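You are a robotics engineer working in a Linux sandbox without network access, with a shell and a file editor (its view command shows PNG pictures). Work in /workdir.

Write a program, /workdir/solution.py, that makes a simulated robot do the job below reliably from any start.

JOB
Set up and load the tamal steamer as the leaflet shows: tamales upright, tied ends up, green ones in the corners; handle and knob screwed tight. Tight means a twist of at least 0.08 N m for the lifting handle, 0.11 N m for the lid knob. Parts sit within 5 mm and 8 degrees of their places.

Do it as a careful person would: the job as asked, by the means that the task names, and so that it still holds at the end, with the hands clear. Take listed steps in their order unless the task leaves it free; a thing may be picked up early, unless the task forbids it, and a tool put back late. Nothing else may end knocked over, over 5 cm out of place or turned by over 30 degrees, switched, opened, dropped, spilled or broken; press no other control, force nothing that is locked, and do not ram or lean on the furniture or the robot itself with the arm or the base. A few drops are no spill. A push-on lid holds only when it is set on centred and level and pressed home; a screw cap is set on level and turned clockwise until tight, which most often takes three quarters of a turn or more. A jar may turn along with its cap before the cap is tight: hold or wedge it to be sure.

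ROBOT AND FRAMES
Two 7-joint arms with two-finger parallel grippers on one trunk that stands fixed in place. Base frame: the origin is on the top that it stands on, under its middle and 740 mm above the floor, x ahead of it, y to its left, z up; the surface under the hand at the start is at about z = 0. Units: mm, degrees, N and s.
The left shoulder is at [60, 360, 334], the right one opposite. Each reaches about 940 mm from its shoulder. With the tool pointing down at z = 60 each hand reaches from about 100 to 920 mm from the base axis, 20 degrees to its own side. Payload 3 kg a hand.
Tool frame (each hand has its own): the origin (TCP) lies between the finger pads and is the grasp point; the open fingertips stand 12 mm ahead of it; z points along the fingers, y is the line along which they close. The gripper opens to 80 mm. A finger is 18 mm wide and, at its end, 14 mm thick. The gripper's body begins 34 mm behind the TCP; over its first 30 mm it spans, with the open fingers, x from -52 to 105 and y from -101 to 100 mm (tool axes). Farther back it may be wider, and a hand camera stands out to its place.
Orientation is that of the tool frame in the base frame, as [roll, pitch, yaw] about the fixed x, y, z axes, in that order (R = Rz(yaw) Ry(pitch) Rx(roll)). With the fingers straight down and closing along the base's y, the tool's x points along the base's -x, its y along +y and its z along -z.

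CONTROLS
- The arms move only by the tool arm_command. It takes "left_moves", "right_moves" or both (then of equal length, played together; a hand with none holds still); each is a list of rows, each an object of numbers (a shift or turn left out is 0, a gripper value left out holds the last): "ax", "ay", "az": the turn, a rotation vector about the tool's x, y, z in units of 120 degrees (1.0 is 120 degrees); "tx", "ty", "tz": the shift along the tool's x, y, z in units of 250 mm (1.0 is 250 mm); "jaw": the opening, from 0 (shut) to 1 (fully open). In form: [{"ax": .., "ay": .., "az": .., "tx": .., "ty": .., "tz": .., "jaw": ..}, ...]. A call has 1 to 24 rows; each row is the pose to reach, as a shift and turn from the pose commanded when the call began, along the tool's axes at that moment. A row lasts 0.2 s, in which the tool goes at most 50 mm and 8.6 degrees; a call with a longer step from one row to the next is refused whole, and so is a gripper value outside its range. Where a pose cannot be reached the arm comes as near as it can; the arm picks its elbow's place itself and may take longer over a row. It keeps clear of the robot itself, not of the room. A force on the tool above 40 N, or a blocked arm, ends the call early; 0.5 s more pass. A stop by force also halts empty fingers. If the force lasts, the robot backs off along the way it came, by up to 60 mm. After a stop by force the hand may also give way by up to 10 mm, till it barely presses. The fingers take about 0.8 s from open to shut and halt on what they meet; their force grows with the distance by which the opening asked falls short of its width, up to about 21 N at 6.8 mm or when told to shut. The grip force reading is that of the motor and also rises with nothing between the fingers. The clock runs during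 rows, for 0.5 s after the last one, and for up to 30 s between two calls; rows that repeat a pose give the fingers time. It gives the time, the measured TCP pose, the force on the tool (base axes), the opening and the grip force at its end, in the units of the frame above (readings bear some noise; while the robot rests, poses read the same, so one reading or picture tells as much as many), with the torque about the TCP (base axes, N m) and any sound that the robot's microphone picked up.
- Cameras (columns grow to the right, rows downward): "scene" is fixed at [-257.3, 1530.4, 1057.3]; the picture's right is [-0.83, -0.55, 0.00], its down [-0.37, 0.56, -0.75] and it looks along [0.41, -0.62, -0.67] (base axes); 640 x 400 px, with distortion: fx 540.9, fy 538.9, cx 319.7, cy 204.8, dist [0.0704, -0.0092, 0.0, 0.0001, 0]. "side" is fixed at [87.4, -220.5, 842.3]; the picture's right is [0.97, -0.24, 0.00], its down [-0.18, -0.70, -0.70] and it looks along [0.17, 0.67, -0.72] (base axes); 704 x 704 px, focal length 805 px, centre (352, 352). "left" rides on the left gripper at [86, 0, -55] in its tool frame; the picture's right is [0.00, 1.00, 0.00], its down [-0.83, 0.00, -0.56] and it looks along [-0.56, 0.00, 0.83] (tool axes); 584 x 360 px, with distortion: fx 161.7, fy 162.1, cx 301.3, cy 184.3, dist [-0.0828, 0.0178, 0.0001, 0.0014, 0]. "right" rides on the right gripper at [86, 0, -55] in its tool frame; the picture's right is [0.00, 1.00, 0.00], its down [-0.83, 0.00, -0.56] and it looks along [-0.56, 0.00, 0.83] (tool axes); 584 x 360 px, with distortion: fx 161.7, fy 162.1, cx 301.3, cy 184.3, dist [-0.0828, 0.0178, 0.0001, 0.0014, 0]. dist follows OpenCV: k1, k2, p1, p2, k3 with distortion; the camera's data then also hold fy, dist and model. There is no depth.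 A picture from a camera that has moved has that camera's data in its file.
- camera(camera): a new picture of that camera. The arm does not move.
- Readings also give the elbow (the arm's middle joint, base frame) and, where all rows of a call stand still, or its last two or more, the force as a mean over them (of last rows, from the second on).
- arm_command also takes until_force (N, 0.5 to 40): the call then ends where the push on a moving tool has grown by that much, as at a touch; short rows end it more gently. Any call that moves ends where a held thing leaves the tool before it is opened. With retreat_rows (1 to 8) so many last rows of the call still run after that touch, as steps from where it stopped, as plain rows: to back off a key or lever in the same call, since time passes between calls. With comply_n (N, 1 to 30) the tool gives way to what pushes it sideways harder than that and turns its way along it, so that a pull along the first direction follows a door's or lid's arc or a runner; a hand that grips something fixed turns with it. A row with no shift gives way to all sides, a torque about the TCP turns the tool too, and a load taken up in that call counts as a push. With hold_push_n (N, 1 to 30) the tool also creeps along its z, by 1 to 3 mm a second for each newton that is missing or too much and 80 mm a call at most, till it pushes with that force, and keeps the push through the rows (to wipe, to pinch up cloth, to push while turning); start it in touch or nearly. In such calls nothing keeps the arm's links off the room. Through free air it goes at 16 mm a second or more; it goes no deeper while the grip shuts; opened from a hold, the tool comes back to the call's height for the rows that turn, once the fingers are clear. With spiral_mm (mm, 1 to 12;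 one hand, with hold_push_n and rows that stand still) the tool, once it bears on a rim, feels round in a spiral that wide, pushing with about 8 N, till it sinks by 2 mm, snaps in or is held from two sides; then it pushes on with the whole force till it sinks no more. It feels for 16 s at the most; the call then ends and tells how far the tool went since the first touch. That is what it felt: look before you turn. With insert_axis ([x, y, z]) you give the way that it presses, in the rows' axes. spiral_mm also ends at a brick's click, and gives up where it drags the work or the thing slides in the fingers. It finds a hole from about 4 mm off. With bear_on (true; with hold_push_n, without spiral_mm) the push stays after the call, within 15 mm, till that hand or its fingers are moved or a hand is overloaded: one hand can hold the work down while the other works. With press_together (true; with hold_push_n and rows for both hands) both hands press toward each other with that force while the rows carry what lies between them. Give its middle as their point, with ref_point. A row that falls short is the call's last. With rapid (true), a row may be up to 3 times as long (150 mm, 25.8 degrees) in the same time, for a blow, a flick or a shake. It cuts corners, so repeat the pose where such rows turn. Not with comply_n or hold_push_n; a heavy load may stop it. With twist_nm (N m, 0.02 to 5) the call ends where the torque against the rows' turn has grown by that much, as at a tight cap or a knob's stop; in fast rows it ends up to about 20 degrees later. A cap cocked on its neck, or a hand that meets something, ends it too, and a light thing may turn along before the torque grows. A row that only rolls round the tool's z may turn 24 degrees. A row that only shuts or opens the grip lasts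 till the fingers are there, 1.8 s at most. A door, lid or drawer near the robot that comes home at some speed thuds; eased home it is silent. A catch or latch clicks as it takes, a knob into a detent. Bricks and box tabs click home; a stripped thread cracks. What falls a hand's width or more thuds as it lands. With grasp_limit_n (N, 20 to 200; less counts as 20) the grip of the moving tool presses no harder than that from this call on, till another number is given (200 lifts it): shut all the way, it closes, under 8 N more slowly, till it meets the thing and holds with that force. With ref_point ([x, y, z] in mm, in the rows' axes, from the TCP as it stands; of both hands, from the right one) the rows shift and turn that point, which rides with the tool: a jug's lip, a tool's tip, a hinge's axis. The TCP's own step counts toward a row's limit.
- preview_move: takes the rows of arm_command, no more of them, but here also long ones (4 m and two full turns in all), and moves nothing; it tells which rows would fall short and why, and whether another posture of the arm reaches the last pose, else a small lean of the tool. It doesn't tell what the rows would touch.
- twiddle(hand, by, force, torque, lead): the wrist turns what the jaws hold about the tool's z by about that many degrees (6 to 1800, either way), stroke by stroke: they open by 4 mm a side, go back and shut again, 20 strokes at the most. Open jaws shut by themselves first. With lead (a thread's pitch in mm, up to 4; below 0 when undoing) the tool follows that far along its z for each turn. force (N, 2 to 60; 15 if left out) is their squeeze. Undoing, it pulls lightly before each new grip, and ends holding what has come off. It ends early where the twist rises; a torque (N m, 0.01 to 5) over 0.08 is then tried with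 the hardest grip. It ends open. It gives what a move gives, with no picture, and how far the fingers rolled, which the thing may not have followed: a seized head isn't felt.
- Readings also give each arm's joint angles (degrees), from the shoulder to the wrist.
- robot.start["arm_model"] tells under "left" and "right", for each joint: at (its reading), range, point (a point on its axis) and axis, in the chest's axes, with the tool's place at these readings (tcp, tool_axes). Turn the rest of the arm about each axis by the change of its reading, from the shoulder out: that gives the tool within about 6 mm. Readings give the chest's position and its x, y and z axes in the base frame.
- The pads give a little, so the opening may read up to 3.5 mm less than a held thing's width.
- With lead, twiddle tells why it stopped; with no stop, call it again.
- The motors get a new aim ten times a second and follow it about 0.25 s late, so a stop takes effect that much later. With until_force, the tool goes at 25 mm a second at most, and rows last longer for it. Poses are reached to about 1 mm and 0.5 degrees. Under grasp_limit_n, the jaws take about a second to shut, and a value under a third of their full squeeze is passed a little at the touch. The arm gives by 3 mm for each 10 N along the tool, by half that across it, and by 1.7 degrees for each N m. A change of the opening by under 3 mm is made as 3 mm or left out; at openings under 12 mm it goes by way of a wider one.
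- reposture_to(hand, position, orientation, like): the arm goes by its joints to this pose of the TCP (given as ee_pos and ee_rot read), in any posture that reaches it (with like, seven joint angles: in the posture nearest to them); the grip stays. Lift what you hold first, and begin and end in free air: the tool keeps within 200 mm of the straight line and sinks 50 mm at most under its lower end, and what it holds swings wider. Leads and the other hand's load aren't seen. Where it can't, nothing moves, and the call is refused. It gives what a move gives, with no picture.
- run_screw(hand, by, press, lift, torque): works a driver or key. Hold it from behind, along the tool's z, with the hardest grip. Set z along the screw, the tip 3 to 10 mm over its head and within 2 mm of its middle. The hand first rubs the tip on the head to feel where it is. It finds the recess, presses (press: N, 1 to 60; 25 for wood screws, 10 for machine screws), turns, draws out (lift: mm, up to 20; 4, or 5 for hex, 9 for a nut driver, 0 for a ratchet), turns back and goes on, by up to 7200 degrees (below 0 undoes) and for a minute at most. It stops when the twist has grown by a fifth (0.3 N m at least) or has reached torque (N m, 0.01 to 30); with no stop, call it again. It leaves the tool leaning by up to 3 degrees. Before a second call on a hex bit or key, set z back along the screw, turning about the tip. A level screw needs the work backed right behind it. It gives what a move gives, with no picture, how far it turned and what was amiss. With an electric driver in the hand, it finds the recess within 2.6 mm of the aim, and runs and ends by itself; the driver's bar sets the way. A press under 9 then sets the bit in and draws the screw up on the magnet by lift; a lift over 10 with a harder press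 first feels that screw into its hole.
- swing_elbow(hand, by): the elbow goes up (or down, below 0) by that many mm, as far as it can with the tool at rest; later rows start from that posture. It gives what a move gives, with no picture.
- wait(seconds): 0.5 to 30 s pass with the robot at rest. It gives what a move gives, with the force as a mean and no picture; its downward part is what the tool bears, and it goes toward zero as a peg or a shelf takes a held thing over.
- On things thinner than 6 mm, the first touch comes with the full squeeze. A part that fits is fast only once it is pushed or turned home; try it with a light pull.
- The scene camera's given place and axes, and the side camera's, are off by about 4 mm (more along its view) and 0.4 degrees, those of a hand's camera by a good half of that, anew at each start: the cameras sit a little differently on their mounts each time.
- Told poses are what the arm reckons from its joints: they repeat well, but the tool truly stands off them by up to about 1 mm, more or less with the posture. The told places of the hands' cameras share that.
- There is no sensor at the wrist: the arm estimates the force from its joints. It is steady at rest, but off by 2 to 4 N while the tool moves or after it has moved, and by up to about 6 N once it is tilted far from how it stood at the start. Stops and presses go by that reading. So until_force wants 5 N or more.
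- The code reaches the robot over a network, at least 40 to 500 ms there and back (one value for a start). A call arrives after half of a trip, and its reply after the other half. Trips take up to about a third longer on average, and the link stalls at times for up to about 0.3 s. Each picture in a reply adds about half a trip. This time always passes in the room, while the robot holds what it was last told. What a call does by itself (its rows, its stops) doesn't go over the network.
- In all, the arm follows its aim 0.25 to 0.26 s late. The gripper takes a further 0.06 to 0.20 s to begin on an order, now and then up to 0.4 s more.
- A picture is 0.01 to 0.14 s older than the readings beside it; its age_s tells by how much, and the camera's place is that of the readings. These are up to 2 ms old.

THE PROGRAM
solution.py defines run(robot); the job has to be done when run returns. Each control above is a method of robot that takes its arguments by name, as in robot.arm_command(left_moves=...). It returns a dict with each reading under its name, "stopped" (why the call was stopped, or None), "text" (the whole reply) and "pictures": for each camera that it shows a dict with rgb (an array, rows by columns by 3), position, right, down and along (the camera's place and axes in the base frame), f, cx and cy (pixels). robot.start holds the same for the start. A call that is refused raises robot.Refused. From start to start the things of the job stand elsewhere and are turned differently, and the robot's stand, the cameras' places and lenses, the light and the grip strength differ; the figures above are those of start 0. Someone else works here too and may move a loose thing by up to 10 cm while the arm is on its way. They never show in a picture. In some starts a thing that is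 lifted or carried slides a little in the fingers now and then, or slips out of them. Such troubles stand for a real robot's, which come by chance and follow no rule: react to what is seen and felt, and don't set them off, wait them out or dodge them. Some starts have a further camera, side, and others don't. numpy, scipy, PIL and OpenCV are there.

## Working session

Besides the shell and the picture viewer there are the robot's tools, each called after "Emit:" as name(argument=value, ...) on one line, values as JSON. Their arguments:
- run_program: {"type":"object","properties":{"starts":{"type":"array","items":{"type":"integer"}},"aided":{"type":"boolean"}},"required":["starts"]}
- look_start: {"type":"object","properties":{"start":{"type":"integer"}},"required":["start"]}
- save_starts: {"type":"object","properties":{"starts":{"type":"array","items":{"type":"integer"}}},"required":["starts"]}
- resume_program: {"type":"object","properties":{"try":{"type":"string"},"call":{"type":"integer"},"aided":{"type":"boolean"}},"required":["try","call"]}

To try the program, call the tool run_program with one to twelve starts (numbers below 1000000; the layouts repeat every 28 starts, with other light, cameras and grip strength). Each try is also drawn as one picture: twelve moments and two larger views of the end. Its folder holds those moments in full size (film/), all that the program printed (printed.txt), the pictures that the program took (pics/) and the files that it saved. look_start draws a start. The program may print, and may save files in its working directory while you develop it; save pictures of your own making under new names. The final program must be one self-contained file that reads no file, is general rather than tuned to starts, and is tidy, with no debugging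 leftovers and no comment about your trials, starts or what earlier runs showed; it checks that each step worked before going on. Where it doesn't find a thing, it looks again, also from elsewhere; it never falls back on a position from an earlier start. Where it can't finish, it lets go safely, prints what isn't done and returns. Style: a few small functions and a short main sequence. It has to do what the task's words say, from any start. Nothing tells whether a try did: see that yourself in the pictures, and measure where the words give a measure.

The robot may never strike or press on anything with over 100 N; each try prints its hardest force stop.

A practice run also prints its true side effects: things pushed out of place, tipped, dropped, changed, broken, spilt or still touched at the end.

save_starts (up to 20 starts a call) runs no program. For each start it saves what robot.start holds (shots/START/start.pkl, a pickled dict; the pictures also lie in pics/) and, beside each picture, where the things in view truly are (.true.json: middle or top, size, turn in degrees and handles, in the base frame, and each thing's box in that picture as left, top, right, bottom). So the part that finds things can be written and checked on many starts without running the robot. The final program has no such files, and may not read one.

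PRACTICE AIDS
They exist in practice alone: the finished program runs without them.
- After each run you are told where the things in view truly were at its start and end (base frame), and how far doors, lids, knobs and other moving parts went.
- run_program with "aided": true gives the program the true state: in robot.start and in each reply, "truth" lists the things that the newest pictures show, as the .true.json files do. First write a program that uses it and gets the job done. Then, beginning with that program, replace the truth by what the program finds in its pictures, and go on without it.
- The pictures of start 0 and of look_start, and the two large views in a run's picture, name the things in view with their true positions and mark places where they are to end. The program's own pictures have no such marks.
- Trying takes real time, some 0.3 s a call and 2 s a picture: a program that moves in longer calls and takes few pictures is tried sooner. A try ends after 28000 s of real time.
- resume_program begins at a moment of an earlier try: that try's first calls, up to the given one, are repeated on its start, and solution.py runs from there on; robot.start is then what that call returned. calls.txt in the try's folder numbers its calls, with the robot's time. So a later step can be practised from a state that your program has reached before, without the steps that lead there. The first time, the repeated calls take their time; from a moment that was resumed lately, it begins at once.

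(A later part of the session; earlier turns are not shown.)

```bash
cd /workdir && cat src/see.py
```

```text
# Pictures

def ramp(value, zero, one):
    return np.clip((value - zero) / (one - zero), 0, 1)


def sample(image, pixels):
    pixels = np.asarray(pixels, np.float32).reshape(len(pixels), -1, 2)
    return cv2.remap(image, pixels, None, cv2.INTER_LINEAR, borderMode=cv2.BORDER_CONSTANT)


class View:
    """One picture of the hand camera, with colours relative to the table's."""

    def __init__(self, picture, tool, opening, mount, table):
        self.picture, self.tool = picture, tool
        self.matrix = np.array([[picture["f"], 0, picture["cx"]], [0, picture["fy"], picture["cy"]], [0, 0, 1.0]])
        self.remount(mount)
        self.r, self.g, self.b = cv2.split(np.float32(np.asarray(picture["rgb"]) / table))
        self.free = np.zeros_like(self.r)
        self.free[2:int(picture["cy"] + 0.72 * picture["fy"]), 2:-2] = 1
        for side in (1, -1):
            for part in FINGER:
                corners = self.project(tool[0] + ((part + [0, opening / 2, 0]) * [1, side, 1]) @ tool[1].T)
                cv2.fillConvexPoly(self.free, cv2.convexHull(np.int32(corners.round())), 0)

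    def remount(self, mount):
        told = np.array([self.picture[axis] for axis in ("right", "down", "along")], float)
        self.place = self.picture["position"] + mount[:3] @ told
        self.axes = Rotation.from_rotvec(mount[3:], degrees=True).as_matrix() @ told

    def flat(self, points):
        seen = (points - self.place) @ self.axes.T
        return np.clip(seen[..., :2] / np.maximum(seen[..., 2:], 1e-3), -4, 4)

    def project(self, points):
        x, y = np.moveaxis(self.flat(points), -1, 0)
        k1, k2, p1, p2, k3 = self.picture["dist"]
        rr = x * x + y * y
        gain = 1 + rr * (k1 + rr * (k2 + rr * k3))
        bent = [x * gain + 2 * p1 * x * y + p2 * (rr + 2 * x * x), y * gain + p1 * (rr + 2 * y * y) + 2 * p2 * x * y]
        return np.stack(bent, -1) * self.matrix.diagonal()[:2] + self.matrix[:2, 2]

    def plan(self, feature, centre, half, pitch=1.0):
        """The feature as seen from straight above on the level of centre, and the place of each cell."""
        ticks = np.arange(-int(half / pitch), int(half / pitch) + 1) * pitch
        points = np.stack(np.meshgrid(ticks, ticks, [0.0], indexing="ij"), -1)[:, :, 0] + centre[:3]
        return sample(feature, self.project(points)), points

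    def values(self, feature, points):
        return sample(feature, self.project(points))


def table_colour(view):
    colours = np.asarray(view.picture["rgb"])[view.free > 0]
    low, high = np.percentile(colours.sum(1), (55, 85))
    return np.median(colours[(colours.sum(1) >= low) & (colours.sum(1) <= high)], 0)


def ratio(low, high):
    return (low + 0.02) / (high + 0.02)


def blue(view):
    return ramp(ratio(view.r, view.b), 0.8, 0.55) * ramp(ratio(view.g, view.b), 1.0, 0.85)


def red(view):
    return ramp(ratio(view.g, view.r), 0.6, 0.45)


def green(view):
    leaf = ramp(ratio(view.r, view.g), 1.0, 0.88) * ramp(ratio(view.b, view.g), 0.9, 0.75)
    return cv2.morphologyEx(leaf, cv2.MORPH_CLOSE, np.ones((7, 7), np.uint8))


def yellowish(view):
    return ratio(view.g, view.r) - ratio(view.b, view.g)


def corn(view):
    hue, yellow = ratio(view.g, view.r), cv2.blur(yellowish(view), (3, 3))
    return ramp(yellow - np.percentile(yellow[view.free > 0], 60), 0.06, 0.11) * ramp(hue, 0.68, 0.75) * ramp(hue, 1.2, 1.1)


def wood(view):
    return ramp(ratio(view.b, view.r), 0.8, 0.65) * ramp(ratio(view.g, view.r), 0.92, 0.84) * (1 - red(view))


def black(view):
    return ramp(np.maximum(view.r, view.b) / np.percentile(view.g[view.free > 0], 75), 0.6, 0.4)


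def dark(view):
    return ramp(np.maximum(view.r, view.b) / np.percentile(view.g[view.free > 0], 75), 0.8, 0.65)


def thin_dark(image, size):
    around = cv2.morphologyEx(image, cv2.MORPH_CLOSE, cv2.getStructuringElement(cv2.MORPH_ELLIPSE, (size, size)))
    return (around - image) / (around + 0.05)


def dim(view):
    return -view.r


def unblue(view):
    return view.r - 0.3 * view.b


def leafy(view):
    return 2 * view.g - view.r - view.b


def outline(view, solids, pose):
    """Model points on the visible silhouette of convex solids, with their outward directions in the picture."""
    flats = [np.float32(view.flat(placed(solid, pose))) for solid in solids]
    orders = [cv2.convexHull(flat, returnPoints=False)[:, 0] for flat in flats]
    points, normals = [], []
    for k, solid in enumerate(solids):
        loop = solid[np.r_[orders[k], orders[k][0]]]
        length = np.r_[0, np.cumsum(np.linalg.norm(np.diff(view.project(placed(loop, pose)), axis=0), axis=1))]
        marks = np.arange(0, length[-1], max(1.5, length[-1] / 300))
        here, ahead = (np.stack([np.interp(marks + d, length, c) for c in loop.T], 1) for d in (0, 0.3))
        pixels = view.project(placed(here, pose))
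        along = view.project(placed(ahead, pose)) - pixels
        keep = sample(view.free, pixels)[:, 0] > 0.99
        for other in set(range(len(solids))) - {k}:
            hull = flats[other][orders[other]]
            keep &= [cv2.pointPolygonTest(hull, tuple(p), True) < -0.004 for p in view.flat(placed(here, pose))]
        points.append(here[keep])
        normals.append((along[:, ::-1] * [1, -1] / (np.linalg.norm(along, axis=1, keepdims=True) + 1e-9))[keep])
    return np.vstack(points), np.vstack(normals)


def steepest_drop(feature, pixels, normals, reach):
    offsets = np.arange(-reach, reach + 0.1, 0.25)
    rays = pixels[:, None] + offsets[:, None] * normals[:, None]
    drop = sample(feature, rays - 0.75 * normals[:, None]) - sample(feature, rays + 0.75 * normals[:, None])
    best = np.argmax(drop * np.exp(-0.5 * (offsets / reach) ** 2), 1)
    weight = np.maximum(drop, 0) ** 3 * (abs(offsets - offsets[best, None]) <= 1.25) + 1e-12
    return (weight * offsets).sum(1) / weight.sum(1), drop[np.arange(len(drop)), best]


def fit(views, edge, solids, pose, free=(0, 1), reaches=(7, 4, 2.5)):
    """Lays a model's silhouette on the places where the edge feature drops. Gives the pose and the share that agrees."""
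    pose, free, features = np.array(pose, float), list(free), [edge(view) for view in views]
    for reach in reaches:
        outlines = [outline(view, solids, pose) for view in views]
        if min(len(points) for points, _ in outlines) < 20:
            return pose, 0.0

        def pixels():
            return [view.project(placed(points, pose)) for view, (points, _) in zip(views, outlines)]

        def misses(values):
            pose[free] = values[1:]
            return ((np.vstack(pixels()) - before) * np.vstack(normals)).sum(1) + values[0] - offset

        before, normals, guess = np.vstack(pixels()), [normal for _, normal in outlines], np.r_[0, pose[free]]
        offset, drop = np.hstack([steepest_drop(*ray, reach) for ray in zip(features, pixels(), normals)])
        sure = ramp(drop, 0.02, max(0.05, np.median(drop)))
        best = least_squares(lambda v: np.r_[sure * misses(v), 2 * v[0], 0.02 * (v - guess)], guess, loss="cauchy", f_scale=reach / 6)
        agreed = np.mean((abs(misses(best.x)) < 1.2) & (drop > 0.03))
    return pose, agreed


def template(solid_list, yaw, pitch):
    """Weights that reward a band inside a model's outline, seen from above, and punish one outside it."""
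    half = int(max(np.linalg.norm(solid[:, :2], axis=1).max() for solid in solid_list) / pitch) + 8
    shape = np.zeros((2 * half + 1, 2 * half + 1), np.uint8)
    for solid in solid_list:
        corners = placed(solid, [0, 0, 0, yaw])[:, 1::-1] / pitch + half
        cv2.fillConvexPoly(shape, cv2.convexHull(np.int32(corners.round())), 1)
    inside, outside = (cv2.distanceTransform(side, cv2.DIST_L2, 3) for side in (shape, 1 - shape))
    inside, outside = (inside > 1) & (inside < 9), (outside > 1) & (outside < 6)
    return inside / inside.sum() - outside / outside.sum()


def candidates(view, thing, near, half, pitch=2.0):
    """Poses at which the thing's colour fills its outline, the best first."""
    mask, points = view.plan(thing.colour(view) * view.free, at(near, near[2] + thing.level), half + 110, pitch)
    scores = np.array([cv2.filter2D(mask, -1, template(thing.rough, yaw, pitch), borderType=cv2.BORDER_CONSTANT) for yaw in thing.yaws])
    best = scores.max(0) * (np.abs(points[..., :2] - near[:2]).max(2) <= half)
    for _ in range(8):
        cell = np.unravel_index(np.argmax(best), best.shape)
        if best[cell] < 0.4:
            return
        yield np.r_[at(points[cell], near[2]), thing.yaws[np.argmax(scores[(slice(None), *cell)])]]
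        best[np.linalg.norm(points - points[cell], axis=2) < 42] = 0


def find_all(view, thing, near, half):
    """Poses at which the thing's outline fits the picture and each of its solids shows its colour."""
    free = (0, 1, 3) if len(thing.yaws) > 1 else (0, 1)
    colour, found = thing.colour(view), []
    for guess in candidates(view, thing, near, half):
        pose, agreed = fit([view], thing.edge, thing.solids, guess, free)
        filled = min(view.values(colour, placed((solid + solid.mean(0)) / 2, pose)).mean() for solid in thing.solids)
        if agreed > thing.agreement and filled > 0.55 and all(apart(pose, other) > 30 for other in found):
            found.append(pose)
    return found


def find_tamales(view, near, half, colour):
    """The middles of the tamales of that colour, with x toward the tuft."""
    lying = find_all(view, tamal(colour, False), at(near, 24), half + 40)
    upright = [pose for pose in find_all(view, tamal(colour, True), at(near, 0), half) if all(apart(pose, other) > 65 for other in lying)]
    return [np.r_[pose, 0, 0] for pose in lying] + [np.r_[at(pose, 49), -90, -90, 0] for pose in upright]


def find_tamal(view, near, half, colour):
    return min(find_tamales(view, near, half, colour), key=partial(apart, near), default=None)


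def stands(pose):
    return pose[4] < -60


def refine_tamal(views, pose):
    """Two views give a tamal's height and the tilt of a lying one."""
    edge, free = (yellowish, (0, 1, 2)) if stands(pose) else (leafy, (0, 1, 2, 3, 4))
    return fit(views, edge, LYING, pose, free, (7, 5, 3, 2.5))[0]


def plumb_lean(view, colour):
    """The tool's lean at which a tamal that may have sagged in the fingers hangs plumb, from where its base shows."""
    angles, (pos, rot) = np.arange(-10, 80), view.tool
    rims = np.array([box((10, 10), (-8, 8), (89, 89), 4) @ (rot @ turn("y", angle)).T for angle in angles])
    covered = np.cumsum(view.values(colour(view), pos + rims).mean(1) - 0.4)
    if covered.max() < 4 or np.argmax(covered) == len(angles) - 1:
        raise Trouble("the tamal does not hang in the fingers as it should")
    return -float(angles[np.argmax(covered)])


def find_pot(view, near, half):
    """The pot's middle from its rim, and its yaw from its two grips."""
    bars = np.array([[side * x, y, 81.4] for side in (1, -1) for x, y in [(120, -14), (120, 0), (120, 14), (111, 27), (111, -27)]])
    lines = thin_dark(view.r, 11) * view.free
    for pose in [near] * (len(near) == 4) + list(candidates(view, POT, at(near, 0), half)):
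        pose = fit([view], dim, POT.rough, pose)[0]
        match = [view.values(lines, placed(bars, np.r_[pose[:3], yaw])).mean() for yaw in range(-90, 90)]
        pose, agreed = fit([view], dim, POT.solids, np.r_[pose[:3], np.argmax(match) - 90], (0, 1, 3), (4, 2.5, 2.5))
        if max(match) > 0.25 and agreed > 0.5:
            return pose
    return None


def find_lid(view, near, half):
    """The lid by its outline and its bare boss; from close by, the boss gives the middle."""
    for pose in find_all(view, LID, near, half):
        if view.values(blue(view), placed(circle(4, 58), pose)).mean() < 0.6 < view.values(blue(view), placed(circle(25, 53), pose)).mean():
            centre, agreed = fit([view], unblue, BOSS, pose, reaches=(6, 3, 2))
            return centre if agreed > 0.6 else pose
    return None


def find_leaflet(view, near, half):
    """The near corner of the leaflet's foot, from the blue disc that is printed there."""
    places = at(near, 33) + box((-half, half), (-half, half), (0, 0), 4)
    inside, outside = (view.values(blue(view), places[:, None] + circle(radius, 0, 16) @ turn("y", -59).T).mean(1) for radius in (20, 33))
    return places[np.argmax(inside - outside)] - [20, 85, 33] if max(inside - outside) > 0.7 else None


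def stands_free(view, pose, radius, z):
    return view.values(black(view) + 1 - view.free, placed(circle(radius, z), pose)).mean() < 0.4


def find_handle(view, near, half):
    for pose in find_all(view, HANDLE, at(near, 0), half):
        if stands_free(view, pose, 26, 68) and view.values(wood(view), placed(circle(15, 8), pose)).mean() > 0.25:
            return pose
    return None


def find_knob(view, near, half):
    knobs = find_all(view, KNOB, near, half)
    return next((pose for pose in knobs if stands_free(view, pose, 34, 20) and view.values(blue(view), placed(circle(24, 20), pose)).mean() < 0.2), None)


def find_stand(view, near, half):
    """The middle of the two red dividers in their stand."""
    for pose in candidates(view, RED_PAIR, at(near, 0), half):
        pose, agreed = fit([view], RED_PAIR.edge, RED_PAIR.solids, pose, (0, 1, 3), (10, 7, 4, 2.5))
        if agreed > 0.4:
            return pose
    return None


def find_top_edge(view, near, silver):
    """A standing divider seen from right above: a bright line with two slots, or a red line with two ends."""
    feature = view.g if silver else view.r - view.g
    stations, across = np.arange(-40, 41, 2.0) * (1 if silver else 1.6), np.arange(-12, 12.1, 0.25)
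    grid = np.stack(np.meshgrid(stations, across, [0.0], indexing="ij"), -1)[:, :, 0]
    strip = view.values(feature, placed(grid, near))
    ridge = cv2.blur(strip, (9, 1)) - np.maximum(*(np.roll(cv2.blur(strip, (9, 1)), shift, 1) for shift in (14, -14)))
    offsets = across[16:-16][np.argmax(ridge[:, 16:-16], 1)]
    line = least_squares(lambda v: v[0] + v[1] * stations - offsets, [np.median(offsets), 0], loss="cauchy", f_scale=0.4)
    if np.mean(abs(line.fun) < 1) < 0.7:
        return None
    pose = np.r_[placed(np.array([0, line.x[0], 0]), near), near[3] + np.degrees(line.x[1])]
    ticks, shifts = np.arange(-100, 100.1, 0.25), np.arange(-14, 14.01, 0.1)
    profile = cv2.GaussianBlur(view.values(feature, placed(np.outer(ticks, [1, 0, 0]), pose)), (1, 9), 0)[:, 0]
    level = np.log(np.maximum(profile, 0) + 0.1)
    marks = [(19, 0.5), (23.5, -1), (28, 0.5)] if silver else [(75, 1), (77, -1)]
    score = sum(weight * np.interp(shifts + side * x, ticks, level) for x, weight in marks for side in (1, -1))
    if score.max() < 0.25:
        return None
    weight = np.maximum(score - 0.7 * score.max(), 0) * (abs(shifts - shifts[np.argmax(score)]) < 2.5)
    return np.r_[pose[:3] + heading(pose[3]) * np.average(shifts, weights=weight), pose[3]]


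def guess_rack(view, near, half):
    """The pose and apparent scale at which the rack's rings of holes cover most dark spots."""
    grey, points = view.plan(view.g, near, half + 75)
    spots = view.plan(view.free, near, half + 75)[0] * thin_dark(grey, 9)
    options = []
    for scale in np.arange(0.92, 1.07, 0.02):
        radius = np.hypot(*np.mgrid[-75:76, -75:76]) / scale
        kernel = np.cos((radius - 21.2) * 2 * np.pi / 13.7) * (radius > 14.4) * (radius < 69.2)
        score = cv2.filter2D(spots, -1, kernel, borderType=cv2.BORDER_CONSTANT)
        options.append((score.max(), scale, np.argmax(score)))
    _, scale, cell = max(options)
    poses = [np.r_[points.reshape(-1, 3)[cell], yaw] for yaw in range(180)]
    return max(poses, key=lambda p: sample(spots, (placed(scale * HOLES, p) - points[0, 0])[:, 1::-1]).sum()), scale


def find_rack(view, near, half):
    """The rack's pose, with the numbers and the pixels of the holes that were seen."""
    pose, scale = guess_rack(view, near, half)
    values = np.r_[pose[[0, 1, 3]], scale]
    patch = box((-4, 4), (-4, 4), (0, 0), 0.5)
    patch = patch[np.linalg.norm(patch, axis=1) < 4.2]

    def holes(v):
        return placed(v[3] * HOLES, [v[0], v[1], near[2], v[2]])

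    for _ in range(3):
        cells = holes(values)[:, None] + patch
        grey = view.values(view.g, cells)
        weight = np.maximum(np.percentile(grey, 45, axis=1, keepdims=True) - grey, 1e-6)
        found = (cells * weight[..., None]).sum(1) / weight.sum(1)[:, None]
        good = (grey.min(1) < 0.85 * np.percentile(grey, 75, axis=1)) & (view.values(view.free, cells).min(1) > 0.99)
        if good.sum() < 30:
            return None
        values = least_squares(lambda v: (holes(v) - found)[good].ravel(), values, loss="cauchy", f_scale=0.4).x
    good &= np.linalg.norm(holes(values) - found, axis=1) < 1.2
    pose[[0, 1, 3]] = values[:3]
    return (pose, good, view.project(found[good])) if good.sum() >= 30 else None


def rack_pose(view, near, half):
    sighting = find_rack(view, near, half)
    return sighting and sighting[0]


def solve_mount(views, sightings):
    """The camera's error on its mount that makes all sightings of the rack agree."""
    pose = sightings[-1][0]

    def misses(values):
        holes = placed(HOLES, [values[6], values[7], pose[2], values[8]])
        errors = [0.3 * values[:3], 3 * values[3:6]]
        for view, (own, good, pixels) in zip(views, sightings):
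            view.remount(values[:6])
            twin = holes if np.cos(np.radians(own[3] - pose[3])) > 0 else 2 * holes.mean(0) - holes
            errors.append((view.project(twin[good]) - pixels).ravel())
        return np.concatenate(errors)

    best = least_squares(misses, np.r_[np.zeros(6), pose[[0, 1, 3]]], loss="soft_l1", f_scale=0.3)
    return best.x[:6], np.median(abs(misses(best.x)))


# The parts, in millimetres

BOARD, RACK_TOP, RACK_SEAT, LID_SEAT = 14.0, 20.2, 24.4, 90.0
Thing = namedtuple("Thing", "solids rough level colour edge yaws agreement", defaults=[[0], 0.6])

FINGER = [box((-10, 10), (-1, 16), (-10, 13)), np.vstack([box((-11, 11), (0, 20), (-8, -4)), box((-14, 14), (10, 44), (-34, -30))])]
HOLES = np.vstack([circle(21.2 + 13.7 * ring, 0, 10 + 6 * ring) for ring in range(4)])
POT_BODY = [lathe((90, 2), (94.2, 96.4), (91.8, 98.8), count=96)]
POT_GRIPS = [tube([side * x0, y0, 81.4], [side * x1, y1, 81.4], 3.3) for side in (1, -1)
             for x0, y0, x1, y1 in [(95, 27.5, 112, 27.5), (95, -27.5, 112, -27.5), (120, -19.5, 120, 19.5)]]
LID_SOLIDS = [lathe((86, 0), (96, 8.4), (96, 11.4)), lathe((85.3, 12), (85.3, 42.8), (10, 54))]
BOSS = [lathe((8.7, 56.2), (8.7, 58.2)), lathe((2.2, 55), (2.2, 68))]
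HANDLE_HEAD = [lathe((11.7, 55.5), (11.7, 72.4), (8.7, 76))]
KNOB_SOLIDS = [lathe((10.7, 0), (10.7, 14)), lathe((16.5, 15.4), (16.5, 26), (15, 27.5))]
RED_PLATES = [box((-76, 76), (y - 1.5, y + 1.5), (25, 60)) for y in (-17, 17)]
UPRIGHT = [lathe((15.8, 0), (18.1, 5), (18.6, 42), (17.8, 57), (15.8, 67), (8.4, 79), count=24, flatten=0.85),
           lathe((8.4, 79), (13, 97.5), count=24, flatten=0.82)]
LYING = [solid[:, ::-1] + [-49, 0, 0] for solid in UPRIGHT]

POT = Thing(POT_BODY + POT_GRIPS, POT_BODY, 97, blue, dim)
LID = Thing(LID_SOLIDS, LID_SOLIDS[1:], 43, blue, dim)
HANDLE = Thing(HANDLE_HEAD, HANDLE_HEAD, 68, dark, dim)
KNOB = Thing(KNOB_SOLIDS, KNOB_SOLIDS, 22, black, dim)
FITTED_KNOB = Thing(KNOB_SOLIDS, KNOB_SOLIDS, 22, lambda view: 1 - blue(view), lambda view: -blue(view))
RED_PAIR = Thing(RED_PLATES, [np.vstack(RED_PLATES)], 55, red, lambda view: view.r - 1.5 * view.g, range(-90, 90, 6))


def tamal(colour, upright):
    if upright:
        return Thing(UPRIGHT, UPRIGHT, 60, colour, yellowish, [20, 70], 0.4)
    return Thing(LYING, LYING, 3, colour, leafy, range(-180, 180, 10))
```

```bash
cd /workdir && cat src/job.py
```

```text
# Finding, fetching and fitting

VANTAGES = [((330, 800, 400), -90), ((480, 260, 360), 0), ((290, 680, 340), 0), ((330, 280, 380), 0), ((430, 560, 400), 0),
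            ((420, 880, 400), 0)]
HAND = np.vstack([box((-32, 32), (-101, 101), (-100, -34), 12), box((-52, -32), (-20, 20), (-90, -38), 12),
                  box((69, 116), (-21, 21), (-86, -43), 12), lathe(*[(50, z) for z in range(-290, -99, 19)])])
FINGER_CORE = np.vstack([box((-9, 9), (0, 14), (-26, 12), 9), box((-11, 11), (14, 28), (-34, -26), 9)])
WAYS = [(0, 30), (0, 35), (0, 40), (0, 45), (0, 25), (0, 10), (0, 0), (180, 0), (180, 15), (180, 30), (180, 45)]
AROUND = sorted(product((0, -2, 2, -4, 4, -6, 6), (0, -1.5, 1.5)), key=lambda shift: np.hypot(shift[0] / 2, shift[1]))


def seek(arm, finder, level, first):
    for camera, yaw in VANTAGES[first:] + VANTAGES[:first]:
        pose = finder(arm.look_down(camera, yaw), at(camera, level), 330)
        if pose is not None:
            return pose
    raise Trouble("it is nowhere to be seen")


def close_in(arm, finder, pose, hover, above=210):
    """Looks from the hovering pose, or from beside it, until the thing stays where it was last seen."""
    asides = [(0, 0, 0), (0, -25, 15), (-20, 20, 35)]
    for _ in range(6):
        pos, *attitude = hover(pose)
        arm.travel(pos + asides[0], *attitude, above)
        found = finder(arm.look(), pose, 110)
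        note("close", found)
        if found is None:
            asides.pop(0)
        elif apart(found, pose) < 5:
            return found
        else:
            pose = found
        if not asides:
            break
    raise Trouble("it was lost from sight")


def take(arm, pos, width, yaw, lean=0.0, room=20):
    arm.jaws(width + room)
    arm.travel(pos + 22 * UP, yaw, lean)
    arm.reach_round(pos)
    if not max(0.45 * width, width - 3.5) < arm.jaws(0) < width + 3.5:
        raise Trouble("the grip missed")
    arm.hold()
    arm.strength = arm.read("grip_force")


def seat(arm, pos, yaw, clear, slack, shifts=((0, 0),), lean=0.0, step=3):
    """Lowers what is held from `clear` above pos; where it catches, it tries again a little aside."""
    for along, across in shifts:
        aim = pos + along * heading(yaw) + across * heading(yaw + 90)
        arm.travel(aim + clear * UP, yaw, lean)
        arm.lower(aim, step, force=6)
        if arm.goal[2] < pos[2] + slack:
            return
        arm.rise(pos[2] + clear)
    raise Trouble("it does not go into its place")


def inspect(arm, site, tries):
    """Looks down on the pot, each try from another side, and notes where it stands now."""
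    view = arm.look_down(at(site.pot, 270 if site.lid is None else 330) + 15 * heading(90 + 100 * tries), 90)
    arm.straighten_elbow()
    pot = find_pot(view, site.pot, 110) if site.lid is None else None
    note("pot", pot)
    site.pot = site.pot if pot is None else pot
    return view


def twist_felt(arm, **options):
    """The mean torque about the tool while it turns clockwise by small steps."""
    readings = []
    for _ in range(6):
        arm.send([{"az": 2 / 120}, {"az": 4 / 120}], **options)
        readings.append(arm.read("torque")[2])
    return np.mean(readings)


def stroke(arm, centre, yaw, width, feel):
    """Grips, turns clockwise under a light press and lets go. With feel, it gives the torque that stopped the turn."""
    arm.travel(centre, yaw, jaw=width + 10, above=centre[2])
    if abs(arm.jaws(0) - width) > 3.5:
        raise Trouble("the grip missed")
    stopped = arm.send([{"az": 15 * k / 120} for k in range(1, 16)], hold_push_n=12, twist_nm=0.25 if feel else 0.4)
    torque = twist_felt(arm, hold_push_n=12) if feel and stopped else 0.0
    arm.send([{"tz": -3.5 / 250}])
    arm.release()
    torque -= twist_felt(arm) if feel and stopped else 0.0
    arm.adopt(yaw - 140)
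    note("stroke", stopped, torque, arm.goal, arm.yaw)
    arm.move(centre, yaw, 0)
    return torque


def recover(arm):
    """Puts what is still held back where it was taken from, lets go and rises."""
    if arm.taken_at:
        pos, yaw, lean = arm.taken_at
        arm.travel(pos + 60 * UP, yaw, lean, above=235)
        try:
            seat(arm, pos + UP, yaw, 30, 10, AROUND[:5], lean)
        except Trouble:
            arm.lower(pos)
    arm.release()
    arm.rise(235)


# Rack, handle and dividers

def calibrate(arm, site):
    """Measures the table's colour and the camera's true place on the hand, with the rack's holes as a pattern."""
    rack = close_in(arm, rack_pose, seek(arm, rack_pose, RACK_TOP, 0), lambda pose: (at(pose, 105), -90, 0, 80))
    views = []
    for pose in [(at(rack, 105), -90), (at(rack, 105), 90), (at(rack, 105), 0), overhead(at(rack, 215), 0)]:
        arm.travel(*pose, above=105)
        views.append(arm.look())
    sightings = [find_rack(view, rack, 30) for view in views]
    mount, miss = solve_mount(views, sightings) if all(sightings) else (None, np.inf)
    note("mount", mount, miss)
    if miss > 0.25:
        raise Trouble("the pictures of the rack do not agree")
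    arm.mount, arm.table = mount, table_colour(views[-1])
    site.pot = seek(arm, find_pot, 0, 2)
    site.leaflet = find_leaflet(arm.look_down(at(site.pot, 330) - [0, 120, 0], 90), site.pot[:3] + [220, -150, 0], 160)
    note("leaflet", site.leaflet)


def place_rack(arm, site):
    rack = close_in(arm, rack_pose, seek(arm, rack_pose, RACK_TOP, 0), lambda pose: (at(pose, 100), 0, 0, 40))
    take(arm, at(rack, 55), 5.2, 0)
    site.bare = rack
    seat(arm, at(site.pot, 66), 0, 100, 12, AROUND, step=5)
    arm.release(16)


def rack_seated(view, site):
    site.rack = rack_pose(view, at(site.pot, RACK_SEAT), 12)
    note("rack", site.rack)
    return site.rack is not None and apart(site.rack, site.pot) < 14


def start_handle(arm, site):
    handle = close_in(arm, find_handle, seek(arm, find_handle, 0, 0), lambda pose: (at(pose, 115), 90, 0, 50))
    take(arm, at(handle, 68), 23.3, 90)
    seat(arm, at(site.rack, 109), bearing(site.rack) + 90, 18, 7, AROUND, step=2)
    stroke(arm, arm.goal, arm.yaw, 23.3, False)


def handle_started(view, site):
    """The handle's head hides the rack's hub and is much darker than the rack round it."""
    if not rack_seated(view, site):
        return False
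    head, rack = (np.median(view.values(view.g, at(site.rack, z) + circle(radius, 0))) for radius, z in [(7, 118), (35, RACK_SEAT)])
    note("head", head / rack)
    return head < 0.45 * rack


def tighten_handle(arm, site):
    """The handle is tight when it drags the rack round although that is pressed onto the pot's floor."""
    centre, yaw = at(site.rack, 112), bearing(site.rack) + 90
    arm.travel(centre, yaw, jaw=40)
    for _ in range(8):
        stroke(arm, centre, yaw, 23.3, False)
        rack = rack_pose(arm.look(), site.rack, 12)
        note("rack", rack)
        if rack is not None:
            site.rack, turned = rack, abs(wrap(rack[3] - site.rack[3], 0, 180))
            if turned > 25:
                site.tight.add("handle")
                return


def centre_rack(arm, site):
    if apart(site.rack, site.pot) > 1.5:
        take(arm, at(site.rack, 112), 23.3, wrap(np.degrees(np.arctan2(*(site.pot - site.rack)[1::-1])) + 90, bearing(site.pot), 180))
        arm.move(at(site.pot, 113), step=2)
        arm.release()


def rack_centred(view, site):
    return handle_started(view, site) and apart(site.rack, site.pot) < 2.5


def place_divider(arm, site, silver, side):
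    if site.stand is None:
        site.stand = close_in(arm, find_stand, seek(arm, find_stand, 0, 0), lambda pose: overhead(at(pose, 250), 0))
    plate = np.r_[placed(np.array([0, 17 * side - 68 * silver, 60.0]), site.stand), site.stand[3]]
    plate = find_top_edge(arm.look_down(at(plate, 218), plate[3]), plate, silver)
    note("plate", plate)
    if plate is None:
        raise Trouble("the divider is not in its stand")
    gap = {station: apart(plate[:3] + station * heading(plate[3]), site.pot) for station in (36, 58, -58)}
    station = 36 if gap[36] > 140 else max(gap, key=gap.get)
    take(arm, at(plate, 66) + station * heading(plate[3]), 2.6, plate[3], room=10)
    place = divider_place(site, silver, side)
    seat(arm, at(place, 84.5) + abs(station) * heading(place[3]), place[3] - 180 * (station < 0), 88, 12, AROUND, step=4)
    arm.release(7)


def divider_place(site, silver, side):
    yaw = site.pot[3] + 90 * silver
    return np.r_[at(site.pot, 78.4) + side * 23.5 * heading(yaw + 90), yaw]


def divider_seated(view, site, silver, side):
    """Both ends of its top edge show as a bright or red line against the pot's wall, where they belong."""
    feature, shares = view.g if silver else view.r - view.g, []
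    for end in [(-70, -50), (50, 70)]:
        strip = view.values(feature, placed(box(end, (-6, 6), (0, 0), 1.01).reshape(13, -1, 3), divider_place(site, silver, side)))
        shares.append(np.mean(strip[4:9].max(0) - np.maximum(strip[0], strip[-1]) > 0.04))
    note("ridge", np.array(shares))
    return min(shares) > 0.6


# Tamales

def tuft(pose):
    """The grasp point at the tied end, high enough for the fingertips to clear what the tamal lies on."""
    point = placed(np.array([41.0, 0, 0]), pose)
    return at(point, max(point[2] + 2, 17 + BOARD * (point[2] > 22)))


def has_room(site, pos, yaw, lean, opening, others, fold=320):
    """Whether the hand can stand there, clear of the arm itself, the pot, the leaflet and those tamales."""
    axes = tool_axes(yaw, lean)
    if np.linalg.norm(pos - 213 * axes[:, 2] - SHOULDER) < fold or abs(yaw - bearing(pos) + 45) > 150:
        return False
    finger = FINGER_CORE + [0, opening / 2, 0]
    x, y, z = (pos + np.vstack([HAND, finger, finger * [1, -1, 1]]) @ axes.T).T
    posts = [(SHOULDER, 105, 450), (site.pot, 99, 104), *[(site.pot[:3] + out * heading(site.pot[3]), 39, 90) for out in (98, -98)]]
    for pose, (along, radius) in product(others, [(-32, 19), (-5, 19), (16, 16), (38, 13)]):
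        middle = placed(np.array([along, 0, 0]), pose)
        posts.append((middle, radius + 2, middle[2] + radius))
    if any(np.any((apart((x, y), middle) < radius) & (z < top)) for middle, radius, top in posts):
        return False
    return site.leaflet is None or not np.any((x > site.leaflet[0] + 0.6 * z) & (y > site.leaflet[1] - 8))


def way_to_grip(site, pose, others):
    """The tool's yaw and lean for a tamal's tuft: an upright one as it was put down, a lying one best from beyond."""
    ways = [(flip + angle, 30) for angle in (0, 90, 45, -45) for flip in (0, 180)] if stands(pose) else WAYS
    ways = [(wrap(pose[3] + angle, bearing(pose) - 45), lean) for angle, lean in ways]
    return next((way for way in ways if has_room(site, tuft(pose), *way, 38, others)), None)


def way_to_nudge(site, pose, others):
    """How one fingertip swings an end of a lying tamal toward the free board: the tool's start and stop, yaw and lean."""
    options = []
    for end in (1, -1):
        side = np.sign((pose[:3] + 42 * end * heading(pose[3]) - site.row[:3]) @ heading(pose[3] + 90))
        swung = pose[3] - 38 * end * side
        result = np.r_[pose[:3] + 20 * end * (heading(swung) - heading(pose[3])), swung, 0, 0]
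        yaws = bearing(pose) - 45 + np.arange(-140, 141, 4)
        for fold, gap, lean, yaw, finger in product((320, 304), (45, 35, 29), (30, 38, 45, 15, 0), yaws, (47, -47)):
            start, stop = (placed(np.array([along * end, across * side, 12]), pose[:4]) - finger * heading(yaw + 90)
                           for along, across in [(42, gap), (28, -18)])
            if has_room(site, start, yaw, lean, 80, [pose, *others], fold) and has_room(site, stop, yaw, lean, 80, others, fold):
                options.append((way_to_grip(site, result, others) is None, -end, start, stop, yaw, lean))
                break
    if not options:
        raise Trouble("the hand has no room at the tamal")
    return min(options)[2:]


def nudge(arm, start, stop, yaw, lean):
    arm.travel(start + 40 * UP, yaw, lean, jaw=80, above=150)
    arm.lower(start)
    arm.move(stop, step=5, until_force=10)
    arm.move(arm.goal + 0.1 * (start - stop))
    arm.rise(150)


def pinch(arm, pose, yaw, lean, colour):
    """Takes a tamal by its tuft. A banana leaf bears only about half of the grip's force, so its width is felt out."""
    arm.travel(tuft(pose) + 25 * UP, yaw, lean, jaw=38, above=140)
    arm.reach_round(tuft(pose), slack=8)
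    squeeze, width = max(2.3, 72 / arm.strength), 20 if colour is green else 16
    for _ in range(3):
        opening, width = width - squeeze, arm.jaws(width - squeeze, limit=20)
        note("pinch", opening, width, arm.read("grip_force"))
        if opening + 0.6 * squeeze < width < 25:
            return arm.hold()
        arm.jaws(28)
    raise Trouble("the grip missed")


def stand_up(arm, site, pose, colour):
    """Stands the tamal in the fingers on the bare spot. After an awkward grip it is only laid where the first one lay."""
    arm.move(at(arm.goal, 118), step=15)
    if arm.lean < 25 or abs(wrap(arm.yaw - pose[3])) > 90:
        arm.move(at(site.lane, 118), wrap(arm.yaw - pose[3] + site.lane[3], -100))
        arm.lower(at(tuft(site.lane), 33), step=8)
    else:
        arm.move(at(site.spot, 118), -90)
        arm.move(lean=-30)
        arm.move(lean=max(plumb_lean(arm.look(), colour), -56))
        note("plumb", arm.lean)
        arm.move(at(site.spot, 100))
        arm.lower(at(site.spot, 88), step=2, force=6)
    arm.release(20)
    arm.rise(140)


def loose_tamales(view, near, half, colour, site):
    return [pose for pose in find_tamales(view, near, half, colour) if apart(pose, site.pot) > 110] or None


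def choose_spot(site, row):
    """A bare spot beyond the end of the row of tamales, where the hand keeps clear of the leaflet."""
    site.row, site.lane = np.median(row, 0), min(row, key=lambda pose: pose[1])
    site.spot = np.array([max(site.row[0] + 115, 525), site.lane[1] - 75, 0])
    if site.leaflet is not None:
        site.spot[1] = min(site.spot[1], site.leaflet[1] - 165)


def survey(arm, pose, colour):
    """A tamal's exact pose from two pictures, and the other tamales around it."""
    def hover(pose):
        return np.array([np.clip(pose[0] + 40, 300, max(500, pose[0] + 20)), pose[1], 140]), 0, 30, 80

    pose, first = close_in(arm, partial(find_tamal, colour=colour), pose, hover, 140), arm.view
    arm.move(arm.goal - [0, 70, 0])
    pose = refine_tamal([first, arm.look()], pose)
    note("survey", pose)
    return pose, [other for kind in (green, corn) for other in find_tamales(first, pose, 120, kind) if apart(other, pose) > 25]


def take_upright_tamal(arm, site, colour):
    """Ends with a tamal of that colour hanging in the fingers; a lying one is first stood up."""
    pose = None
    for _ in range(8):
        if pose is None:
            found = seek(arm, partial(loose_tamales, colour=colour, site=site), BOARD, 1)
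            if site.spot is None:
                choose_spot(site, found)
            pose = min(found, key=lambda pose: (not stands(pose), apart(pose, site.spot)))
        pose, others = survey(arm, pose, colour)
        way = way_to_grip(site, pose, others)
        note("way", way, len(others))
        if way is None:
            nudge(arm, *way_to_nudge(site, pose, others))
            continue
        pinch(arm, pose, *way, colour)
        if stands(pose):
            return
        stand_up(arm, site, pose, colour)
        pose = arm.goal - [40, 0, 0]
    raise Trouble("no tamal could be stood up")


def load_tamal(arm, site, colour, cell, axis):
    take_upright_tamal(arm, site, colour)
    place = placed(np.array([*cell, RACK_SEAT + 91.5]), site.pot)
    yaw = wrap(site.pot[3] + axis, bearing(place), 180)
    arm.move(at(arm.goal, 150), step=15)
    arm.move(at(site.pot, 150) + (at(arm.goal, 0) - at(site.pot, 0)) * min(1, 190 / apart(arm.goal, site.pot)))
    arm.travel(at(place, 228), yaw, 30, above=228)
    seat(arm, place, yaw, 112, 20, AROUND[:9], 30, step=5)
    arm.release(10)


def tamal_loaded(view, site, colour, cell, axis):
    top = placed(circle(6, RACK_SEAT + 96) + [*cell, 0], site.pot)
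    note("tuft", view.values(colour(view), top).mean())
    return view.values(colour(view), top).mean() > 0.5


# Lid and knob

def place_lid(arm, site):
    lid = close_in(arm, find_lid, seek(arm, find_lid, 0, 0), lambda pose: (at(pose, 125), 0, 0, 60))
    take(arm, at(lid, 71.5), 5.2, 0)
    seat(arm, at(site.pot, 160), 0, 50, 4, AROUND)
    arm.release(16)
    site.lid = at(site.pot, LID_SEAT)


def lid_seated(view, site):
    site.lid = find_lid(view, at(site.pot, LID_SEAT), 30)
    note("lid", site.lid)
    return site.lid is not None and apart(site.lid, site.pot) < 4


def start_knob(arm, site):
    knob = seek(arm, find_knob, 0, 2)
    if apart(knob, SHOULDER) < 300:
        knob = close_in(arm, find_knob, knob, lambda pose: (at(pose, 85), bearing(pose) + 20, 25, 70))
        take(arm, at(knob, 24), 32.5, arm.yaw, 25)
        seat(arm, at(site.bare, 24), arm.yaw, 25, 3, lean=25)
        arm.release(16)
        knob = at(site.bare, 0)
    knob = close_in(arm, find_knob, knob, lambda pose: (at(pose, 75), 90, 0, 70))
    take(arm, at(knob, 24), 32.5, 90)
    seat(arm, at(site.lid, 171), bearing(site.lid) + 90, 20, 8, AROUND, step=2)
    stroke(arm, arm.goal, arm.yaw, 32.5, False)


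def knob_started(view, site):
    site.knob = next(iter(find_all(view, FITTED_KNOB, at(site.pot, LID_SEAT + 59), 20)), None)
    note("knob", site.knob)
    return site.knob is not None and apart(site.knob, site.pot) < 5


def tighten_knob(arm, site):
    centre, yaw = at(site.knob, 173.5), bearing(site.knob) + 90
    arm.travel(centre, yaw, jaw=50)
    if any(stroke(arm, centre, yaw, 32.5, True) > 0.16 for _ in range(8)):
        site.tight.add("knob")


# The sequence

def step(name, act, check, **details):
    return name, partial(act, **details), partial(check, **details)


STEPS = [step("finding the pot", calibrate, lambda view, site: True),
         step("the rack", place_rack, rack_seated),
         step("the lifting handle", start_handle, handle_started),
         step("tightening the handle", tighten_handle, lambda view, site: handle_started(view, site) and "handle" in site.tight),
         step("centring the rack", centre_rack, rack_centred),
         *[step(f"a {name} divider", place_divider, divider_seated, silver=name == "silver", side=side)
           for name in ("silver", "red") for side in (-1, 1)],
         *[step("a green tamal", load_tamal, tamal_loaded, colour=green, cell=(x, y), axis=0) for y in (45.5, -45.5) for x in (-45.5, 45.5)],
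         *[step("a corn tamal", load_tamal, tamal_loaded, colour=corn, cell=48 * heading(axis)[:2], axis=axis) for axis in (180, 90, -90, 0)],
         step("the lid", place_lid, lid_seated),
         step("the knob", start_knob, knob_started),
         step("tightening the knob", tighten_knob, lambda view, site: knob_started(view, site) and "knob" in site.tight)]


def attempt(arm, site, name, act, check):
    """Does a step and looks whether it worked, up to six times."""
    for tries in range(6):
        try:
            try:
                act(arm, site)
            except Trouble as trouble:
                print(f"Trouble with {name}: {trouble}.")
                recover(arm)
            if site.pot is not None and check(inspect(arm, site, tries), site):
                return True
        except Trouble as trouble:
            print(f"Trouble after {name}: {trouble}.")
    return False


def run(robot):
    arm = Arm(robot, "left")
    site = SimpleNamespace(pot=None, stand=None, spot=None, lid=None, tight=set())
    Arm(robot, "right").travel(np.array([420.0, -360.0, 380.0]), above=380)
    for number, details in enumerate(STEPS):
        if not attempt(arm, site, *details):
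            print("Not done:", ", ".join(name for name, *_ in STEPS[number:]))
            return
    print("The steamer is set up and loaded.")
```

```bash
cd /workdir && cat src/dev.py build.py lg.py ed.py sm.sh tv.sh; cat exp/e14.py; ls; ls exp
```

```text
# ---- development hook ----
import pickle, traceback
_LOG = []
_T = open("trace.txt", "w")
_ARM = []


def note(*items):
    def f(x):
        if isinstance(x, (np.ndarray, float, np.floating)):
            return str(np.round(x, 2).tolist())
        return str(x)[:110]
    print("   #", *map(f, items), file=_T, flush=True)


_look, _send, _attempt, _run = Arm.look, Arm.send, attempt, run


def _dev_look(self):
    r = self.robot.camera(camera=self.side)
    c = r["pictures"][self.side]
    ok, jpg = cv2.imencode(".png", np.asarray(c["rgb"]))
    _LOG.append(dict(tag=traceback.extract_stack()[-2].name, step=_ARM[-1] if _ARM else "", pic={k: v for k, v in c.items() if k != "rgb"}, png=jpg, truth=r.get("truth"),
                     pos=self.read("ee_pos"), rot=self.read("ee_rot"), width=self.read("gripper_width"), mount=self.mount, table=self.table))
    print("   look", len(_LOG) - 1, file=_T, flush=True)
    self.view = View(c, self.measured(), self.read("gripper_width"), self.mount, self.table)
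    return self.view


def _dev_send(self, rows, **options):
    try:
        return _send(self, rows, **options)
    finally:
        r = self.reply
        extra = [l[:110] for l in r["text"].split("\n") if l.strip() and not l.startswith(("left", "right", "chest", "clock", "stops so far"))]
        names = "<".join([f.name for f in traceback.extract_stack()[-2:-7:-1] if f.name not in ("move", "attempt", "run", "rise")][:2])
        j = lambda v: ",".join(map(str, v))
        print(f"{r['clock']:.0f} {self.side[0]} {names} n{len(rows)}", j(self.read("ee_pos")), f"y{wrap(self.read('ee_rot')[2]+180):.0f} l{-self.read('ee_rot')[1]:.0f}", "F", j(self.read("force")), "T", self.read("torque")[2],
              "w", self.read("gripper_width"), self.read("grip_force"), "q", j([round(q) for q in self.read("joint angles")]), *extra, file=_T, flush=True)


def attempt(arm, site, name, act, check):
    _ARM.append(name)
    print("==", name, {k: getattr(v, "__name__", v) for k, v in act.keywords.items()}, file=_T, flush=True)
    return _attempt(arm, site, name, act, check)


_print = print


def print(*a, **k):
    _print(*a, **k)
    if "file" not in k:
        _print("!!", *a, file=_T, flush=True)
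        pickle.dump(_LOG, open("log.pkl", "wb"))


def run(robot):
    try:
        _run(robot)
    finally:
        pickle.dump(_LOG, open("log.pkl", "wb"))


Arm.look, Arm.send = _dev_look, _dev_send
import sys,re
parts=[open(f'/workdir/src/{n}.py').read().strip('\n') for n in ('arm','see','job')]
text='\n\n\n'.join(parts)+'\n'
if sys.argv[1:2]==['final']:
    text=''.join(l for l in text.splitlines(True) if not l.strip().startswith('note('))
else:
    text+=open('/workdir/src/dev.py').read()+'\n'+'\n'.join(sys.argv[1:])+'\n'
open('/workdir/solution.py','w').write(text)
compile(text,'solution.py','exec');print(len(text.splitlines()),'lines')
import pickle,glob,numpy as np,cv2,sys
exec(open('/workdir/src/arm.py').read());exec(open('/workdir/src/see.py').read())
note=print
exec(open('/workdir/src/job.py').read())
from mont import mont
np.set_printoptions(suppress=True,precision=2,linewidth=200)
def log(run,s=None):
    d=glob.glob(f'/workdir/runs/{int(run):03d}_start{"*" if s is None else s}')[0];return pickle.load(open(d+'/log.pkl','rb'))
def V(e):
    p=dict(e['pic']);p['rgb']=cv2.imdecode(e['png'],1)
    return View(p,(np.array(e['pos'],float),turn('xyz',e['rot'])),e['width'],e['mount'],e['table'])
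def img(v,scale=1.5): return cv2.resize(np.ascontiguousarray(v.picture['rgb'][:,:,::-1]),None,fx=scale,fy=scale,interpolation=cv2.INTER_CUBIC)
def tr(e,n): return sorted([t for t in e['truth'] if n in t['name']],key=lambda t:t['centre'][1])
def rect(v,c,half,pitch):
    ch=[v.plan(np.float32(np.asarray(v.picture['rgb'])[:,:,k]),np.array(c,float),half,pitch)[0] for k in (2,1,0)]
    return np.uint8(np.clip(np.dstack(ch),0,255))
def draw(v,solids,pose,scale=3,pad=25,crop=True):
    im=img(v,scale);p,n=outline(v,solids,pose);px=v.project(placed(p,pose))
    for q in px[::2]: cv2.circle(im,tuple(np.int32(np.round((q+.5)*scale-.5))),1,(0,255,255),-1)
    if crop and len(px):
        lo=np.maximum(px.min(0)-pad,0)*scale;hi=(px.max(0)+pad)*scale
        im=im[int(lo[1]):int(hi[1]),int(lo[0]):int(hi[0])]
    return im
if __name__=='__main__':
    run,s=sys.argv[1].split('_');L=log(run,s);ks=[int(k) for k in sys.argv[2:]]
    mont([img(V(L[k]),1.5 if len(ks)<3 else 1) for k in ks],'v/a.png',1 if len(ks)<3 else 2)
def sub(path, pairs):
    s=open(path).read()
    for a,b in pairs:
        assert s.count(a)==1,(a,s.count(a))
        s=s.replace(a,b)
    open(path,'w').write(s)
def between(path,a,b,new):
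    s=open(path).read();i=s.index(a);j=s.index(b,i)
    open(path,'w').write(s[:i]+new+s[j:])
A,S,J='src/arm.py','src/see.py','src/job.py'
#!/bin/bash
# sm.sh RUN : troubles with context
for d in /workdir/runs/$(printf %03d $1)_start*; do echo "--- $(basename $d)"; grep -B${2:-1} '^!! [TN][ro]' $d/trace.txt | grep -v "^--" | sed 's/the commanded pose.*//; s/(left hand)//; s/the force on the tool changed by as much as was asked/touch/' | cut -c1-190; grep "passed its limit" $d/trace.txt | cut -c1-110; done
#!/bin/bash
# tv.sh RUN_START from to  : compact trace view
f=$(ls -d /workdir/runs/$(printf %03d ${1%_*})_start${1#*_})/trace.txt
sed -n "/${2:-==}/,/${3:-ZZZ}/p" $f | grep -v "twist_felt" | sed 's/the commanded pose.*//; s/(left hand)//; s/the force on the tool changed by as much as was asked/touch/' | if [ -z "$Q" ]; then sed 's/ q [-0-9,]*//' | grep -v "travel<"; else cat; fi | cut -c1-190
def _run(robot):
    arm = Arm(robot, "left"); Arm(robot, "right").travel(np.array([420.0, -360.0, 380.0]), above=380)
    rng = np.random.default_rng(int(abs(robot.start["pictures"]["scene"]["position"][0]) * 100))
    arm.table = table_colour(arm.look_down((330, 800, 400), -90))
    knob = seek(arm, find_knob, 0, 2)
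    for k in range(6):
        lean = 25 * (apart(knob, SHOULDER) < 300)
        hover = (lambda pose: (at(pose, 85), bearing(pose) + 20, 25, 70)) if lean else (lambda pose: (at(pose, 75), 90, 0, 70))
        try:
            knob = close_in(arm, find_knob, knob, hover)
            take(arm, at(knob, 24), 32.5, arm.yaw, lean)
            h = rng.uniform(45, 100)
            arm.move(arm.goal + h * UP)
        except Trouble as t:
            print(k, t); arm.release(); arm.rise(150); h = 0
        arm.jaws(40); robot.wait(seconds=1)
        arm.look_down(at(knob, 230) + [0, 60, 0], 90, above=150); _LOG[-1]["tag"] = f"drop {h:.0f}"
        if h == 0: break
build.py
c1.py
c2.py
c3.py
c4.py
c5.py
c6.py
c7.py
c8.py
c9.py
dump.py
ed.py
endcheck.py
exp
explib.py
geo.py
kin.py
lay.py
lf.py
lg.py
mont.py
mounts.pkl
pics
runs
s1.py
s10.py
s11.py
s12.py
s2.py
s3.py
s4.py
s5.py
s6.py
s7.py
s8.py
s9.py
shots
sm.sh
solution.py
src
src_029
start0
t0.py
t1.py
t10.py
t11.py
t12.py
t2.py
t3.py
t4.py
t5.py
t6.py
t7.py
t8.py
t9.py
tv.sh
v
vt.py
x1.py
e1.py
e10.py
e11.py
e12.py
e13.py
e14.py
e2.py
e3.py
e4.py
e5.py
e6.py
e7.py
e8.py
e9.py
```

```bash
cd /workdir && cp -r src src_047 && python3 build.py && cat endcheck.py | head -60
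```

```text
1131 lines
```

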